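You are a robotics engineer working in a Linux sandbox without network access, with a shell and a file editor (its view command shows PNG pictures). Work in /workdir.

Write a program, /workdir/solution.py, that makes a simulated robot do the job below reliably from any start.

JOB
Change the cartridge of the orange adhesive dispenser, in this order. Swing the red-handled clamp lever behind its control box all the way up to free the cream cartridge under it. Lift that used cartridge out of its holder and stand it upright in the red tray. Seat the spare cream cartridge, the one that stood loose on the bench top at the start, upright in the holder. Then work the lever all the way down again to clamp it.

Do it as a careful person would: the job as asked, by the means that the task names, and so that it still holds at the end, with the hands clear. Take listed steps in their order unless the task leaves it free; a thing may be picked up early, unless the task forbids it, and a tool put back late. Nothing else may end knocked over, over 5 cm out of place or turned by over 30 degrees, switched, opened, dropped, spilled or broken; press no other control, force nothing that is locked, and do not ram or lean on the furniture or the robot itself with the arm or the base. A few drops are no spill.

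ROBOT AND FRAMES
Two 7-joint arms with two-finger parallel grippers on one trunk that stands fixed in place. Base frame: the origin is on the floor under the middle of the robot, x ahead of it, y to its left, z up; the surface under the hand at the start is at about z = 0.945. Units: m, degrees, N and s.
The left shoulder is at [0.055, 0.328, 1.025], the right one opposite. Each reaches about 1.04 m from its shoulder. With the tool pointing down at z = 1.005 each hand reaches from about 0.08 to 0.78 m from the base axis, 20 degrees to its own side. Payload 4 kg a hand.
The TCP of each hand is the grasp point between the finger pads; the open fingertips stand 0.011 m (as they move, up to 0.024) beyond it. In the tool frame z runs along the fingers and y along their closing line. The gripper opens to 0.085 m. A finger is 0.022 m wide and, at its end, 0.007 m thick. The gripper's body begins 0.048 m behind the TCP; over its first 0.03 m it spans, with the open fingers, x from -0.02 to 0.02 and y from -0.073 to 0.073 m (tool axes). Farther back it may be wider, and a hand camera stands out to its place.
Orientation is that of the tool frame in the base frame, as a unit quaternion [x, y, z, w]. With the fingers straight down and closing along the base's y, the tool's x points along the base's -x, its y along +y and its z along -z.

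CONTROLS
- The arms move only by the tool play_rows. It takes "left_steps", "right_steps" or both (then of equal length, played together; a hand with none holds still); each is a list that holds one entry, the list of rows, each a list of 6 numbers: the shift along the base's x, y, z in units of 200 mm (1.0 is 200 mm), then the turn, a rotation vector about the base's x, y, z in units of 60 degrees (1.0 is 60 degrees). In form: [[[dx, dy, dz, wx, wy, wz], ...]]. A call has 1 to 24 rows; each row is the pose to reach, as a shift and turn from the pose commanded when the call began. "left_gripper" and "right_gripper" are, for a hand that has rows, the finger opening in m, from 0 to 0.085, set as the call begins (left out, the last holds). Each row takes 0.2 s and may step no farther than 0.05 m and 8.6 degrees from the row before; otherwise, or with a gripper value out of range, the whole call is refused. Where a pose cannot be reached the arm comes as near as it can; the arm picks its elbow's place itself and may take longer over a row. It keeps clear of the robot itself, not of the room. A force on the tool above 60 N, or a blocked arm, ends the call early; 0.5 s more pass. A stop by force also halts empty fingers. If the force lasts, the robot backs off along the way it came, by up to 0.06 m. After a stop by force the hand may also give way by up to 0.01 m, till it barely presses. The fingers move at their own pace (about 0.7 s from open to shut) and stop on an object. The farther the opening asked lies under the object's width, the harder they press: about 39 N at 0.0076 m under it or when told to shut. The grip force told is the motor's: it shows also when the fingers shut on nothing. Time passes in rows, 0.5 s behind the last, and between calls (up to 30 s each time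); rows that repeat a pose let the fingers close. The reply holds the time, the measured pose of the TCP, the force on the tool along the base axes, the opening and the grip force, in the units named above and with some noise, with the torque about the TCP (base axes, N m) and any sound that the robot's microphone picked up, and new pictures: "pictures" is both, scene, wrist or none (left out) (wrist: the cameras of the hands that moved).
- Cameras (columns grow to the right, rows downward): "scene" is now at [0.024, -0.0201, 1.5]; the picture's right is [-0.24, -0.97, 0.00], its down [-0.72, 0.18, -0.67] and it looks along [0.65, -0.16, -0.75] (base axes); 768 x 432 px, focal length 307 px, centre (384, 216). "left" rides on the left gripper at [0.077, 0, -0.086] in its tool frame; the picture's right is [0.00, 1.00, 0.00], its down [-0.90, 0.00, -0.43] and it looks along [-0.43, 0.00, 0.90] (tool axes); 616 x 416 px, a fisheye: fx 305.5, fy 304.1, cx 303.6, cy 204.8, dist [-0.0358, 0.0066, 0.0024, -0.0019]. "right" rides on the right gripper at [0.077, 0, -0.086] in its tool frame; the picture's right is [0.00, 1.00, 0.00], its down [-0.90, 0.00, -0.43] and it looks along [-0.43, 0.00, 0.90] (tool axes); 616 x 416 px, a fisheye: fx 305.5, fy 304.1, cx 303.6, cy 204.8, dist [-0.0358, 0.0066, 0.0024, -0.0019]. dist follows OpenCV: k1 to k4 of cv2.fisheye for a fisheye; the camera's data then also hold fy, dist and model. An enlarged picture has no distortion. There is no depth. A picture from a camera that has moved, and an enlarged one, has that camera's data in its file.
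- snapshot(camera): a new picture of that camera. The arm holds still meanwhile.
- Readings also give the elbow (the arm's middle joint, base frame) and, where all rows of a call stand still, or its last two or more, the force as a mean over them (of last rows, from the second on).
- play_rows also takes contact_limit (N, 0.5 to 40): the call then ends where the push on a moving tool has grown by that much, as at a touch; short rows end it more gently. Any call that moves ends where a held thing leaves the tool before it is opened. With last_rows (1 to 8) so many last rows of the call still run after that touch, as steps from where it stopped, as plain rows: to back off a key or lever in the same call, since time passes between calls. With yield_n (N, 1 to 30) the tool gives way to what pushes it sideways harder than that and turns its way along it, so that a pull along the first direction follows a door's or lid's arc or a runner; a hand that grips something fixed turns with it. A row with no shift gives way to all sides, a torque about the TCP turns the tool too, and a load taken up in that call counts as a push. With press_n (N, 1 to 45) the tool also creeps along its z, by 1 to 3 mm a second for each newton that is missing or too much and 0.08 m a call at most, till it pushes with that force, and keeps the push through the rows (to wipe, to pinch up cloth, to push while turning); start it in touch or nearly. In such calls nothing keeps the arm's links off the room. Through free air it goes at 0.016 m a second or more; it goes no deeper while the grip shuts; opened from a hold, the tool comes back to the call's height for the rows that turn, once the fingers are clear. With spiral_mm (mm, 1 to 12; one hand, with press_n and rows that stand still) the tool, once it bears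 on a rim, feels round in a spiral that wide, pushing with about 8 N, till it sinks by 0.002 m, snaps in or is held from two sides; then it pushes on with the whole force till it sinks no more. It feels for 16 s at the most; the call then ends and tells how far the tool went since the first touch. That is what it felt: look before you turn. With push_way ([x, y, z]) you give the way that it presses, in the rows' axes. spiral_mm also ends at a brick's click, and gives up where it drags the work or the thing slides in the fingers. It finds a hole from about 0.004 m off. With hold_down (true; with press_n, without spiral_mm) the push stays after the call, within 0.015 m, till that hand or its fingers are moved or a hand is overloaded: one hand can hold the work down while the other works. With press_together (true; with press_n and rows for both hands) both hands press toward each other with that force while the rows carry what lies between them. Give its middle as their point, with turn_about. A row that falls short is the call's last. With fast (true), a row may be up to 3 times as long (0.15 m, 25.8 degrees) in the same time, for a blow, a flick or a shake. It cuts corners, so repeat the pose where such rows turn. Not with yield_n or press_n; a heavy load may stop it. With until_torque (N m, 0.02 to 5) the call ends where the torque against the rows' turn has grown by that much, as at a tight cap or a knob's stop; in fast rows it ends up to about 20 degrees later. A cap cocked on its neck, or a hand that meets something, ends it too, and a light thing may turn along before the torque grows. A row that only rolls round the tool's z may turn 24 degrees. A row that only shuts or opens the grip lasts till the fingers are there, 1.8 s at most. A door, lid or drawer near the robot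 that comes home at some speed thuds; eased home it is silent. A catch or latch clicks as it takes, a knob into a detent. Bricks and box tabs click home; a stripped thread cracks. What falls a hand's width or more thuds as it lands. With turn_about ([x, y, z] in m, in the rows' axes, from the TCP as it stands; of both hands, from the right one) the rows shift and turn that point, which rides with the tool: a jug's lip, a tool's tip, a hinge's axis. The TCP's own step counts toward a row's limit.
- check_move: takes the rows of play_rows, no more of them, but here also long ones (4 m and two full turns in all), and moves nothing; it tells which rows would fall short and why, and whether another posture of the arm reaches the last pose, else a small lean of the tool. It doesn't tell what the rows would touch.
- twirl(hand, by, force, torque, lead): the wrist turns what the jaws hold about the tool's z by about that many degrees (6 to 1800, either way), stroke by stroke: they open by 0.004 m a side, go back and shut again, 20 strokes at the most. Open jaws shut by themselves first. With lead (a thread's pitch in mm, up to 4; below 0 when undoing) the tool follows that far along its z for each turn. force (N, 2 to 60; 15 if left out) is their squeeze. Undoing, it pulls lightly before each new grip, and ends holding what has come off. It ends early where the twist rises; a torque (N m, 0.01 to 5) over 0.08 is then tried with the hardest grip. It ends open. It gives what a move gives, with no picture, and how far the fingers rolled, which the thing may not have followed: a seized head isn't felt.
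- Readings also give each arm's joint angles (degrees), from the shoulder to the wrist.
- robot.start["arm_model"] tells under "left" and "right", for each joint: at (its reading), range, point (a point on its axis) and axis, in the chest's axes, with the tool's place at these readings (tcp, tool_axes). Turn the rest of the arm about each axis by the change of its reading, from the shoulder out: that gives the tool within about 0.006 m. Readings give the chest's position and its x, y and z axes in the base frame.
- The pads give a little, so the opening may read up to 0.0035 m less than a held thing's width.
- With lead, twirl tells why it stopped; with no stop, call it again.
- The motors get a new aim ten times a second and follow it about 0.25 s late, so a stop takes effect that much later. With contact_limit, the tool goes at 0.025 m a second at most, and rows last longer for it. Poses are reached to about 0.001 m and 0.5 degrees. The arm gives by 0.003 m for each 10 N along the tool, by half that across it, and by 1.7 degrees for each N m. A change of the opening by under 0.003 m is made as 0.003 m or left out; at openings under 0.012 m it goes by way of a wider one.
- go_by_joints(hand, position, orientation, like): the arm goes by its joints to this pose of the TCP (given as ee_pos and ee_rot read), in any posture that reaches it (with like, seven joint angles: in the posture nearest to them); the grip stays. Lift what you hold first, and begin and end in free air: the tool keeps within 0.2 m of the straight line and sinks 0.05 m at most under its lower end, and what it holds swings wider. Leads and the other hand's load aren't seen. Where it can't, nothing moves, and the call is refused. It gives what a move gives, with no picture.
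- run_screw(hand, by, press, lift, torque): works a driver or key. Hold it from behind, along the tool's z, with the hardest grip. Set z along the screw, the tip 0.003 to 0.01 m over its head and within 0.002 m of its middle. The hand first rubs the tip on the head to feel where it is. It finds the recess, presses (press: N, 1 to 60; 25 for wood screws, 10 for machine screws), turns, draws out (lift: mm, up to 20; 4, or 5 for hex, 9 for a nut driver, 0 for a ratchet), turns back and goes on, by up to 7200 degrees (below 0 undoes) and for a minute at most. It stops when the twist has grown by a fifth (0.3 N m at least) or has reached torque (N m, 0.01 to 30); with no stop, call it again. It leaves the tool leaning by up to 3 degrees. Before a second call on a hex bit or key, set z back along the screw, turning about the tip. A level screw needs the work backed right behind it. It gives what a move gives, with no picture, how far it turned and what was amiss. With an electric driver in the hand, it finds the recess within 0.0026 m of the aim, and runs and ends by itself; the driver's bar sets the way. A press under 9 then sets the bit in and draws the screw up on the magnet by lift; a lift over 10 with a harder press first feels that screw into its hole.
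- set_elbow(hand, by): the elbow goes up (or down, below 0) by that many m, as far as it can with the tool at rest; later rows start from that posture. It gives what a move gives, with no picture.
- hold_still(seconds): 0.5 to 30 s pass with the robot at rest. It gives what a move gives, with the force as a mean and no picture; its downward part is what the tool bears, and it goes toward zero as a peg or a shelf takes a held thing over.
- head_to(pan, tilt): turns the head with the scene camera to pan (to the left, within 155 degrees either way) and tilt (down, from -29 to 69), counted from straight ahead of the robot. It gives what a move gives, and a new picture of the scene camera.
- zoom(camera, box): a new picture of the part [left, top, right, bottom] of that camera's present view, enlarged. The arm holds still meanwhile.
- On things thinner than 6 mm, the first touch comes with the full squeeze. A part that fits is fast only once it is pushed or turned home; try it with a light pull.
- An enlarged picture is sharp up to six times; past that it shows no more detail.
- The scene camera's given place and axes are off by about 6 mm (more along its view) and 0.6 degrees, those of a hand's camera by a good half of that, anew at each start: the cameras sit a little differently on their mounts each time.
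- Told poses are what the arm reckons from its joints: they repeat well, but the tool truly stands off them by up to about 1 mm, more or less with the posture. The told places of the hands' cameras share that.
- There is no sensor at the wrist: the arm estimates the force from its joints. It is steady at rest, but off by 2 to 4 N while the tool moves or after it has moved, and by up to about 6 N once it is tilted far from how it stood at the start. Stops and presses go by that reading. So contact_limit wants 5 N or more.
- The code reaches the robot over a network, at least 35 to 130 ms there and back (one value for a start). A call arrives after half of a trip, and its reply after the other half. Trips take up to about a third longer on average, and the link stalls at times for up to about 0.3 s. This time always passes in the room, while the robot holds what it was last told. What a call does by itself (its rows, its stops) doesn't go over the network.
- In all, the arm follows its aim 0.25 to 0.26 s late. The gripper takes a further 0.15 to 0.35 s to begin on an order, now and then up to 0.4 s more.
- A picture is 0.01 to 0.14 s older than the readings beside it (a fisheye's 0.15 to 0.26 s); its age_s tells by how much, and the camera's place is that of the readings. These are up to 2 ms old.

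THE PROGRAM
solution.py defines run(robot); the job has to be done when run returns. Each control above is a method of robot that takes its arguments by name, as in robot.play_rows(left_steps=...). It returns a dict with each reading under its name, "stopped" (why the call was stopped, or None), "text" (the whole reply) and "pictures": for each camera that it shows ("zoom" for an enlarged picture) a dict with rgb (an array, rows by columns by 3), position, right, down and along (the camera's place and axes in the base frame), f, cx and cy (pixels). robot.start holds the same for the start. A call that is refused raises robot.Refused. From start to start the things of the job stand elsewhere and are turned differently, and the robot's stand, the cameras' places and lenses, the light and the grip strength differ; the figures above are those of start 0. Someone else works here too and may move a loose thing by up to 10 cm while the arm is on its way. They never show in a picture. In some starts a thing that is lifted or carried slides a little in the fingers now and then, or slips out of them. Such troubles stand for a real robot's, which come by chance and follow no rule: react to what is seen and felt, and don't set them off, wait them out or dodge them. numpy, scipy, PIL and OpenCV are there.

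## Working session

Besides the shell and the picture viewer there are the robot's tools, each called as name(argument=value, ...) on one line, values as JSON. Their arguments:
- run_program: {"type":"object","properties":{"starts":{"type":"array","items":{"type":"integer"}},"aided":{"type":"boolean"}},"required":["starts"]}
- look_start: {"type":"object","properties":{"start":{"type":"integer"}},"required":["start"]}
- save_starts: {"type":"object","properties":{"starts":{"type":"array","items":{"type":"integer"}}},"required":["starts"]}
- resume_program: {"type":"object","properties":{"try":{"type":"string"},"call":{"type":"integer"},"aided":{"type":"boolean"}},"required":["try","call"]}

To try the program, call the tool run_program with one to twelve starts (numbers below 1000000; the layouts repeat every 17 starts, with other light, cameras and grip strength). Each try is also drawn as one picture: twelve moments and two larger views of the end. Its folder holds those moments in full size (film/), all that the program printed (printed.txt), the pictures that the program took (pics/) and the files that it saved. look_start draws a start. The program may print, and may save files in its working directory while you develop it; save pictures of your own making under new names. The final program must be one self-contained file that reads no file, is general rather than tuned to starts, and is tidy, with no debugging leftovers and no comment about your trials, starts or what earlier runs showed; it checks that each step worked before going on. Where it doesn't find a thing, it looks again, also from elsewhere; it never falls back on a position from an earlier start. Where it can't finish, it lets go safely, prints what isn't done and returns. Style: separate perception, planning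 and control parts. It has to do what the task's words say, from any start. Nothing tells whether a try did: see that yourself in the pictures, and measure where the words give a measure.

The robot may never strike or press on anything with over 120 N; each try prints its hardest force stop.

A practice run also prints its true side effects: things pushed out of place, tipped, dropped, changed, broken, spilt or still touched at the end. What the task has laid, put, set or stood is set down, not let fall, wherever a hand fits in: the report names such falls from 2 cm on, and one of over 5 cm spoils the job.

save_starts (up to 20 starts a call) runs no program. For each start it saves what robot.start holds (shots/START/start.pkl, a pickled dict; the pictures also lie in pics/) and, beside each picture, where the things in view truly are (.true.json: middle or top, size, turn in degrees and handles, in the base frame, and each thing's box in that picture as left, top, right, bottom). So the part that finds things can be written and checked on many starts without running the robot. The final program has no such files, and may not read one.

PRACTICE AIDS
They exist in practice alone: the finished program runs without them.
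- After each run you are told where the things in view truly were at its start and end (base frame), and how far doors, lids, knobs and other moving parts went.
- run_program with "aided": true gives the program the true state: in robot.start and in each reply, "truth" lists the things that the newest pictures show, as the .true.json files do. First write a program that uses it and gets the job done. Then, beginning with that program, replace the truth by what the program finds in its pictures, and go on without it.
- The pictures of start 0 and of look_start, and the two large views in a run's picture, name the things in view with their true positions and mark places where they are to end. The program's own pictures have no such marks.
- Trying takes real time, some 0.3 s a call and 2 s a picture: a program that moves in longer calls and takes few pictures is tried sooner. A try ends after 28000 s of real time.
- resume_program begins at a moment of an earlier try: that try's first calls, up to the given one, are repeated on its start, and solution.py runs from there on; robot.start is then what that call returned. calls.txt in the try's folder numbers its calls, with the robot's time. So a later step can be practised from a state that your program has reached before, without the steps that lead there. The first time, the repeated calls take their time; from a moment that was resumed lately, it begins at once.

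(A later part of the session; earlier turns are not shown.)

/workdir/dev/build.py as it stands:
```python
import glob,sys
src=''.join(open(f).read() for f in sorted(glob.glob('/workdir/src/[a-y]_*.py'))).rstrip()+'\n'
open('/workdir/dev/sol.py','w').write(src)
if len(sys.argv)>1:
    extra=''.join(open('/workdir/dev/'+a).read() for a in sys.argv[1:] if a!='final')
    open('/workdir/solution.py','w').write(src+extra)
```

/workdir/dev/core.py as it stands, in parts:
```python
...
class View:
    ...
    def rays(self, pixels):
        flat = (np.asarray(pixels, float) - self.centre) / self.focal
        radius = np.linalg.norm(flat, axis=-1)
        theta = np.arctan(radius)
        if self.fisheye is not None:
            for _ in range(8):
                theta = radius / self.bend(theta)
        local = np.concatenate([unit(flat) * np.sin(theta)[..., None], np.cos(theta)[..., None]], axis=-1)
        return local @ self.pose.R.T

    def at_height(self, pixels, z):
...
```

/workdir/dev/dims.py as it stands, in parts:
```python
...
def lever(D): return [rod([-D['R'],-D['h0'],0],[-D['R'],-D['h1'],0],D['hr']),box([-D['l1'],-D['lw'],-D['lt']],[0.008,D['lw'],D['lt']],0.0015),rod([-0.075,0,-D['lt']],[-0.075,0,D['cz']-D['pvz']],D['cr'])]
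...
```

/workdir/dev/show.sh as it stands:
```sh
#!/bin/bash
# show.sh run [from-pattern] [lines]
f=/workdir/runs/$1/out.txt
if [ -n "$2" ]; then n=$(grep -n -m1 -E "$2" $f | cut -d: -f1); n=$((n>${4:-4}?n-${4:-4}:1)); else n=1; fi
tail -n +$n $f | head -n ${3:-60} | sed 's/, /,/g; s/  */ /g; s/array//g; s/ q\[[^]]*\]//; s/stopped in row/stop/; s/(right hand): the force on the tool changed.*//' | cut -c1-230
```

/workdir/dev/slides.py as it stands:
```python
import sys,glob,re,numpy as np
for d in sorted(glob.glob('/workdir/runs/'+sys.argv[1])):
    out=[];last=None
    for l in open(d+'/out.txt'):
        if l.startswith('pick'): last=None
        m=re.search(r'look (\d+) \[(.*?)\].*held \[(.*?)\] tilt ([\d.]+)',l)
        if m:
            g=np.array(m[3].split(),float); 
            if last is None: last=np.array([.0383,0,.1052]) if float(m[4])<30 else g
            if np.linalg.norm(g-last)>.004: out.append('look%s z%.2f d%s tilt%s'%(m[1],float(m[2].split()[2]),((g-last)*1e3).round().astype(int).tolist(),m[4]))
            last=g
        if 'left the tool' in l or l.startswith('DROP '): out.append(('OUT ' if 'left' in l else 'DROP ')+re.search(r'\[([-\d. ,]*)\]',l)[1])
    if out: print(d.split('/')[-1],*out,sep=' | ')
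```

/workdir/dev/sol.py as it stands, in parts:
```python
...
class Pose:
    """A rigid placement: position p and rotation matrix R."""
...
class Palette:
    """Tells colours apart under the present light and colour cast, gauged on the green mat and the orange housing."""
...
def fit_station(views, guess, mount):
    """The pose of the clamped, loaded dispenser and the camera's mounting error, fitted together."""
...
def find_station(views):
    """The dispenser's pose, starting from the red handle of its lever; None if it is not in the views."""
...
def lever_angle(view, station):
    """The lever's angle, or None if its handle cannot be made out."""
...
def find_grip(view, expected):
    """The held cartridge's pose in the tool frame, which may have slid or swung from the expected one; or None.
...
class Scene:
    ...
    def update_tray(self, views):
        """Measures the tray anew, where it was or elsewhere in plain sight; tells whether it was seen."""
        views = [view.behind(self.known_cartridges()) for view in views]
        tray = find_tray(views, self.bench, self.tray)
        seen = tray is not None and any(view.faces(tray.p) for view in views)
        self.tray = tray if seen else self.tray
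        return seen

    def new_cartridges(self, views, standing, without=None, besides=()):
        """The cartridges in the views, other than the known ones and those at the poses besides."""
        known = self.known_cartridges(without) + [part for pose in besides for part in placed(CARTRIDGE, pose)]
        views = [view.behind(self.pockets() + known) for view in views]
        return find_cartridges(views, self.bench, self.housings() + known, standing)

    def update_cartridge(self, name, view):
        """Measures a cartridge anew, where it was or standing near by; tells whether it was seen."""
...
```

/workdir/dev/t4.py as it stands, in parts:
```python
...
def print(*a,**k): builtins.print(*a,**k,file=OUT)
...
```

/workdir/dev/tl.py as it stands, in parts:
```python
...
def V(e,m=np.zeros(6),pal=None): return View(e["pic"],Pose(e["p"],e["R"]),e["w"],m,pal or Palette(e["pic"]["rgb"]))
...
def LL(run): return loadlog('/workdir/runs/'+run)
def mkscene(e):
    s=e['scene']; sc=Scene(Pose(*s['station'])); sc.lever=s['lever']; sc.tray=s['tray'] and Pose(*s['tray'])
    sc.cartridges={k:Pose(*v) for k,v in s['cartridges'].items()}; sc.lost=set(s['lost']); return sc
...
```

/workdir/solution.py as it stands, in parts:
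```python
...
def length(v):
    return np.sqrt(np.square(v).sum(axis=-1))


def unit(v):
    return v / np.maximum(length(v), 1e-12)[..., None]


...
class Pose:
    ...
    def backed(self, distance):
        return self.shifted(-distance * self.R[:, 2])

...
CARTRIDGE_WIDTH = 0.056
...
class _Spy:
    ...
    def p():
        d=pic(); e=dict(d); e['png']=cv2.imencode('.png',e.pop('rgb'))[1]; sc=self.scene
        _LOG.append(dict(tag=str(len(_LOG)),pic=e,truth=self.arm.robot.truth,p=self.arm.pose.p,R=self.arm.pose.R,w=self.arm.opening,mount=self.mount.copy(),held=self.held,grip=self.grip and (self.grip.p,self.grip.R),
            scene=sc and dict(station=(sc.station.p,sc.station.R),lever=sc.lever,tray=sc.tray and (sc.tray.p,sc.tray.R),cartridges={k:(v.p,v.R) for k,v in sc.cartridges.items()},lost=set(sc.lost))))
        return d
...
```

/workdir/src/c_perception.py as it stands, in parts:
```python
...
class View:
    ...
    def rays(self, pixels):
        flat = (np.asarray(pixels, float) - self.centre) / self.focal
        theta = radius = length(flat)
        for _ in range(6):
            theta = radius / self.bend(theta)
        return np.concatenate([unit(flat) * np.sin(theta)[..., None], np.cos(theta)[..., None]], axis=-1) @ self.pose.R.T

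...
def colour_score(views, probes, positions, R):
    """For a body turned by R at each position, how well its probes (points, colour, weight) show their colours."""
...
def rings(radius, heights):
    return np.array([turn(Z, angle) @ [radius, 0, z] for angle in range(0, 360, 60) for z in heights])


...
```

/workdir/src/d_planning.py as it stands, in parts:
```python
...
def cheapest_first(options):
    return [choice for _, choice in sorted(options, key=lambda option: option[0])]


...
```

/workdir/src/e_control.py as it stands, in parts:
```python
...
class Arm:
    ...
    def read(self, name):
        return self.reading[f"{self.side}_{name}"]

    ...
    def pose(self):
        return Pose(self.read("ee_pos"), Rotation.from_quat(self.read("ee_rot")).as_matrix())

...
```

```bash
cd /workdir/dev; ./show.sh 024_start139 '^pick spare' 52 0 | cut -c1-150 | grep -v '^ go_b'; python slides.py '024_*' | cut -c1-200
```

```text
pick spare
 play t108.5 n2 {'right_gripper': 0.08} p[0.2376,0.0596,1.0509] F[-1.3,0.5,-0.3] w0.0804/0.1 
 play t110.9 n7 p[0.3142,-0.1705,1.0421] F[-0.1,0.0,-0.6] w0.0804/0.1 
 look 14 [ 0.3141 -0.1694 1.0422] a[ -2. -20. -7.] | T 
 update_cartridge True 0.1s {'used': ([0.2626,0.0662,0.9369],0,16),'spare': ([0.342,-0.1673,0.9328],0,-7)}
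 play t113.5 n1 p[0.3176,-0.1646,1.0422] F[-1.7,0.5,-1.2] w0.0804/0.0 
 play t117.0 n15 {'contact_limit': 10} p[0.3416,-0.1677,0.9724] F[-1.5,1.0,-0.3] w0.0804/0.0 
 look 15 [ 0.3414 -0.1675 0.9727] a[ -2. -20. -7.] | T 
 play t120.0 n2 {'right_gripper': 0.0} p[0.3414,-0.1675,0.9728] F[-0.8,0.8,-0.5] w0.0559/44.0 
 play t124.1 n12 {'contact_limit': 25} p[0.3419,-0.1675,1.0321] F[-0.6,0.4,-5.4] w0.0559/44.2 
 look 16 [ 0.342 -0.1674 1.0323] a[ -2. -20. -7.] | held [0.0463 0.0001 0.1319] tilt 0.1 | T 
 play t128.5 n12 {'contact_limit': 8} p[0.3424,-0.1673,1.0001] F[-1.1,-0.4,-3.5] w0.0559/44.9 stop 9 
let_go
 play t129.8 n2 {'right_gripper': 0.08} p[0.3424,-0.1672,1.0001] F[-1.2,-0.4,-0.8] w0.0804/0.0 
 play t131.2 n3 p[0.3164,-0.1637,1.0705] F[-1.6,0.4,-0.1] w0.0804/0.1 
>>> Setback: the spare cartridge has slid too far to be carried.
free_hand
go_home
 play t133.0 n6 p[0.3502,-0.2205,1.2352] F[0.0,-0.1,-0.7] w0.0804/0.1 
pick spare
 play t135.1 n2 {'right_gripper': 0.08} p[0.3505,-0.2202,1.2348] F[0.7,0.9,-1.0] w0.0804/0.1 
 play t137.3 n6 p[0.3172,-0.1633,1.0434] F[-1.1,-0.5,-0.5] w0.0804/0.1 
 look 17 [ 0.3181 -0.1638 1.0428] a[ -3. -20. -7.] | T 
 update_cartridge True 0.1s {'used': ([0.2626,0.0662,0.9369],0,16),'spare': ([0.3437,-0.1671,0.9327],0,-7)}
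 play t139.8 n1 p[0.318,-0.1639,1.0427] F[-0.8,0.4,-1.0] w0.0804/0.0 
 play t143.6 n16 {'contact_limit': 10} p[0.3436,-0.1667,0.9725] F[-1.0,-0.3,-0.9] w0.0804/0.0 
 look 18 [ 0.3437 -0.1668 0.9724] a[ -2. -20. -7.] | T 
 play t146.9 n2 {'right_gripper': 0.0} p[0.3436,-0.1669,0.9725] F[-1.2,-0.4,0.9] w0.0559/44.4 
 play t150.9 n12 {'contact_limit': 25} p[0.3444,-0.1677,1.0322] F[-0.9,-0.4,-4.8] w0.0559/44.2 
 look 19 [ 0.3442 -0.1678 1.0317] a[ -2. -20. -7.] | held [ 0.049 -0.0002 0.1399] tilt 0.2 | T 
 play t155.0 n12 {'contact_limit': 8} p[0.3437,-0.1668,1.0086] F[-0.5,-0.3,-2.9] w0.0559/44.0 stop 7 
let_go
 play t156.6 n2 {'right_gripper': 0.08} p[0.3437,-0.1668,1.0086] F[0.1,-0.2,-0.5] w0.0804/0.1 
 play t157.7 n3 p[0.3177,-0.1639,1.0791] F[-0.4,0.3,-1.2] w0.0804/0.0 
>>> Setback: the spare cartridge has slid too far to be carried.
free_hand
go_home
 play t159.3 n5 p[0.3499,-0.2206,1.2353] F[-0.9,-0.1,-0.4] w0.0804/0.1 
pick spare
 play t161.1 n2 {'right_gripper': 0.08} p[0.3502,-0.2206,1.2351] F[-1.8,-0.2,-0.3] w0.0804/0.1 
 play t163.3 n6 p[0.3191,-0.1628,1.0424] F[-0.6,-0.2,-1.2] w0.0804/0.0 
 look 20 [ 0.3194 -0.1632 1.0426] a[ -2. -20. -8.] | T 
 update_cartridge True 0.1s {'used': ([0.2626,0.0662,0.9369],0,16),'spare': ([0.3453,-0.1667,0.9327],0,-8)}
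 play t165.8 n1 p[0.3196,-0.1634,1.0425] F[-1.3,-0.2,-0.4] w0.0804/0.1 
 play t169.3 n15 {'contact_limit': 10} p[0.3458,-0.1672,0.972] F[-1.1,0.5,-1.4] w0.0804/0.0 
 look 21 [ 0.3456 -0.1667 0.9723] a[ -3. -19. -8.] | T 
 play t172.6 n2 {'right_gripper': 0.0} p[0.3456,-0.1668,0.9725] F[-1.4,0.5,0.0] w0.0559/44.4 
 play t176.7 n12 {'contact_limit': 25} p[0.3454,-0.1662,1.0323] F[-1.0,0.3,-4.6] w0.0559/44.6 
 look 22 [ 0.3454 -0.1664 1.032 ] a[ -3. -20. -8.] | held [ 0.0379 -0.0002 0.1062] tilt 0.6 | T 
put spare
024_start132 | look11 z1.03 d[0, 0, 8] tilt1.5 | look16 z1.03 d[0, 0, 4] tilt0.5
024_start133 | look11 z1.04 d[-1, 0, 10] tilt2.5 | look18 z1.05 d[-1, 0, 5] tilt1.3
024_start136 | look16 z1.04 d[46, 0, -26] tilt0.2 | OUT 0.3148, -0.1083, 1.18
024_start137 | OUT 0.216, -0.1075, 1.0303 | look24 z0.97 d[-2, 2, 18] tilt84.2
024_start138 | look10 z1.05 d[0, 0, 6] tilt1.6 | look11 z1.04 d[0, 0, 10] tilt2.0
024_start139 | look16 z1.03 d[8, 0, 27] tilt0.1 | look19 z1.03 d[11, 0, 35] tilt0.2 | look23 z1.05 d[-1, 1, 6] tilt1.9
024_start142 | look11 z1.03 d[-1, 1, 8] tilt2.2
```

```bash
cd /workdir; awk 'length>120 {print FILENAME":"FNR": "$0}' src/*.py; cd dev; cat > q3.py <<'E'
from t9 import *
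import warnings; warnings.simplefilter('error')
L=LL('024_start139'); pal0=Palette(L[0]['pic']['rgb'])
for nm,f in [('black',lambda a:a*0),('white',lambda a:a*0+255),('grey',lambda a:np.repeat(a.mean(-1,keepdims=True),3,-1).astype(np.uint8)),('red',lambda a:a*0+np.array([200,30,30],np.uint8)),('noise',lambda a:np.random.default_rng(0).integers(0,255,a.shape).astype(np.uint8))]:
    t=time.time()
    def W(e):
        e=dict(e); e['pic']=dict(e['pic'],rgb=f(e['pic']['rgb'])); return V(e,e['mount'],Palette(e['pic']['rgb']))
    sc=mkscene(L[11]); out=[]
    for name,fn in [('station',lambda:find_station([W(L[0]),W(L[1])])),('tray',lambda:sc.update_tray([W(L[11])])),('stand',lambda:sc.new_cartridges([W(L[2])],True)),('any',lambda:sc.new_cartridges([W(L[2])],False)),
               ('cart',lambda:sc.update_cartridge('spare',W(L[14]))),('grip',lambda:bool(find_grip(W(L[11]),Pose(*L[11]['grip'])))),('lever',lambda:lever_angle(W(L[7]),sc.station)),('fit',lambda:round(fit_station([W(L[4])],sc.station,np.zeros(6)).support,2))]:
        try: out.append((name,fn()))
        except Exception as x: out.append((name,'EXC '+repr(x)[:80]))
    print(nm,out,round(time.time()-t))
E
timeout 550 python q3.py
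```

```text
src/c_perception.py:82:         return np.concatenate([unit(flat) * np.sin(theta)[..., None], np.cos(theta)[..., None]], axis=-1) @ self.pose.R.T
src/c_perception.py:160:         yield solid.edge_points[chosen], pixels, normals * np.clip(0.22 / length(rays[seen]), 1, 3)[:, None], outline[chosen]
src/c_perception.py:271:     rough = angles[np.argmax([colour_score([view], [(handle, "red", 1)], lever.p[None], lever.R)[0] for lever in levers])]
src/c_perception.py:307: CARTRIDGE_PROBES = [(rings(0.024, (0.008, 0.05, 0.095, 0.12)), "pale", 0.7), (rings(0.009, [CAP_MIDDLE[2]]), "cap", 0.3)]
src/d_planning.py:223:     poses = [Pose(handle, hand_rotation(station.yaw, 42 + 0.04 * angle + extra, -90)).backed(0.006) for extra in range(20)]
src/d_planning.py:251:     plans = [Plan(tool.shifted(HOVER * Z), tool, tool.backed(STANDOFF), AROUND_CARTRIDGE) for tool in cheapest_first(options)]
src/e_control.py:54:         if self.loaded and (self.opening < CARTRIDGE_WIDTH - 0.012 or "left the tool" in (self.reading["stopped"] or "")):
src/f_job.py:15:           [(0.40, -0.18, 22), (0.40, 0.0, 22), (0.38, 0.16, 22), (0.32, -0.05, 10), (0.40, -0.34, 22), (0.47, -0.15, 28)]]
black [('station', None), ('tray', False), ('stand', []), ('any', []), ('cart', False), ('grip', False), ('lever', None), ('fit', 0.0)] 2
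white [('station', None), ('tray', False), ('stand', []), ('any', []), ('cart', False), ('grip', False), ('lever', None), ('fit', 0.0)] 2
grey [('station', None), ('tray', False), ('stand', []), ('any', []), ('cart', False), ('grip', True), ('lever', None), ('fit', 0.7)] 2
red [('station', None), ('tray', False), ('stand', []), ('any', []), ('cart', False), ('grip', False), ('lever', None), ('fit', 0.0)] 94
noise [('station', <sol.Pose object at 0x7f5fae34d490>), ('tray', False), ('stand', []), ('any', []), ('cart', False), ('grip', True), ('lever', np.float64(86.99266616423307)), ('fit', 0.81)] 2Exception ignored in: <_io.FileIO name='/workdir/runs/024_start139/log.pkl' mode='rb' closefd=True>
Traceback (most recent call last):
  File "/workdir/dev/data.py", line 3, in loadlog
    L=pickle.load(open(d+'/log.pkl','rb'))
ResourceWarning: unclosed file <_io.BufferedReader name='/workdir/runs/024_start139/log.pkl'>
```

```bash
cd /workdir; python - <<'E'
def rep(p,*pairs):
    s=open('src/'+p).read()
    for a,b in pairs:
        assert a in s,a
        s=s.replace(a,b)
    open('src/'+p,'w').write(s)
rep('c_perception.py',
('''        return np.concatenate([unit(flat) * np.sin(theta)[..., None], np.cos(theta)[..., None]], axis=-1) @ self.pose.R.T
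''','''        local = np.concatenate([unit(flat) * np.sin(theta)[..., None], np.cos(theta)[..., None]], axis=-1)
        return local @ self.pose.R.T
'''),
('''        yield solid.edge_points[chosen], pixels, normals * np.clip(0.22 / length(rays[seen]), 1, 3)[:, None], outline[chosen]
''','''        normals *= np.clip(0.22 / length(rays[seen]), 1, 3)[:, None]
        yield solid.edge_points[chosen], pixels, normals, outline[chosen]
'''),
('''    rough = angles[np.argmax([colour_score([view], [(handle, "red", 1)], lever.p[None], lever.R)[0] for lever in levers])]
''','''    redness = [colour_score([view], [(handle, "red", 1)], lever.p[None], lever.R)[0] for lever in levers]
    rough = angles[np.argmax(redness)]
'''),
('''"pale", 0.7), (rings(0.009''','''"pale", 0.7),
                    (rings(0.009'''))
rep('d_planning.py',
('''.backed(0.006) for extra in range(20)]''','''.backed(0.006)
             for extra in range(20)]'''),
('''AROUND_CARTRIDGE) for tool in cheapest_first(options)]''','''AROUND_CARTRIDGE)
             for tool in cheapest_first(options)]'''))
rep('e_control.py',
('''        if self.loaded and (self.opening < CARTRIDGE_WIDTH - 0.012 or "left the tool" in (self.reading["stopped"] or "")):
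''','''        empty = self.opening < CARTRIDGE_WIDTH - 0.012 or "left the tool" in (self.reading["stopped"] or "")
        if self.loaded and empty:
'''))
rep('f_job.py',
('''          [(0.40, -0.18, 22), (0.40, 0.0, 22), (0.38, 0.16, 22), (0.32, -0.05, 10), (0.40, -0.34, 22), (0.47, -0.15, 28)]]''',
'''          [(0.40, -0.18, 22), (0.40, 0.0, 22), (0.38, 0.16, 22),
           (0.32, -0.05, 10), (0.40, -0.34, 22), (0.47, -0.15, 28)]]'''))
E
awk 'length>120' src/*.py | wc -l; cd dev; python build.py final; python -m py_compile ../solution.py && grep -nE "open\(|pickle|truth|dbg|import os|/workdir" ../solution.py; wc -l ../solution.py; rm -rf ../__pycache__; md5sum ../solution.py
```

```text
0
1496 ../solution.py
eb201b808b13044f9b5faabe2325d7ca  ../solution.py
```

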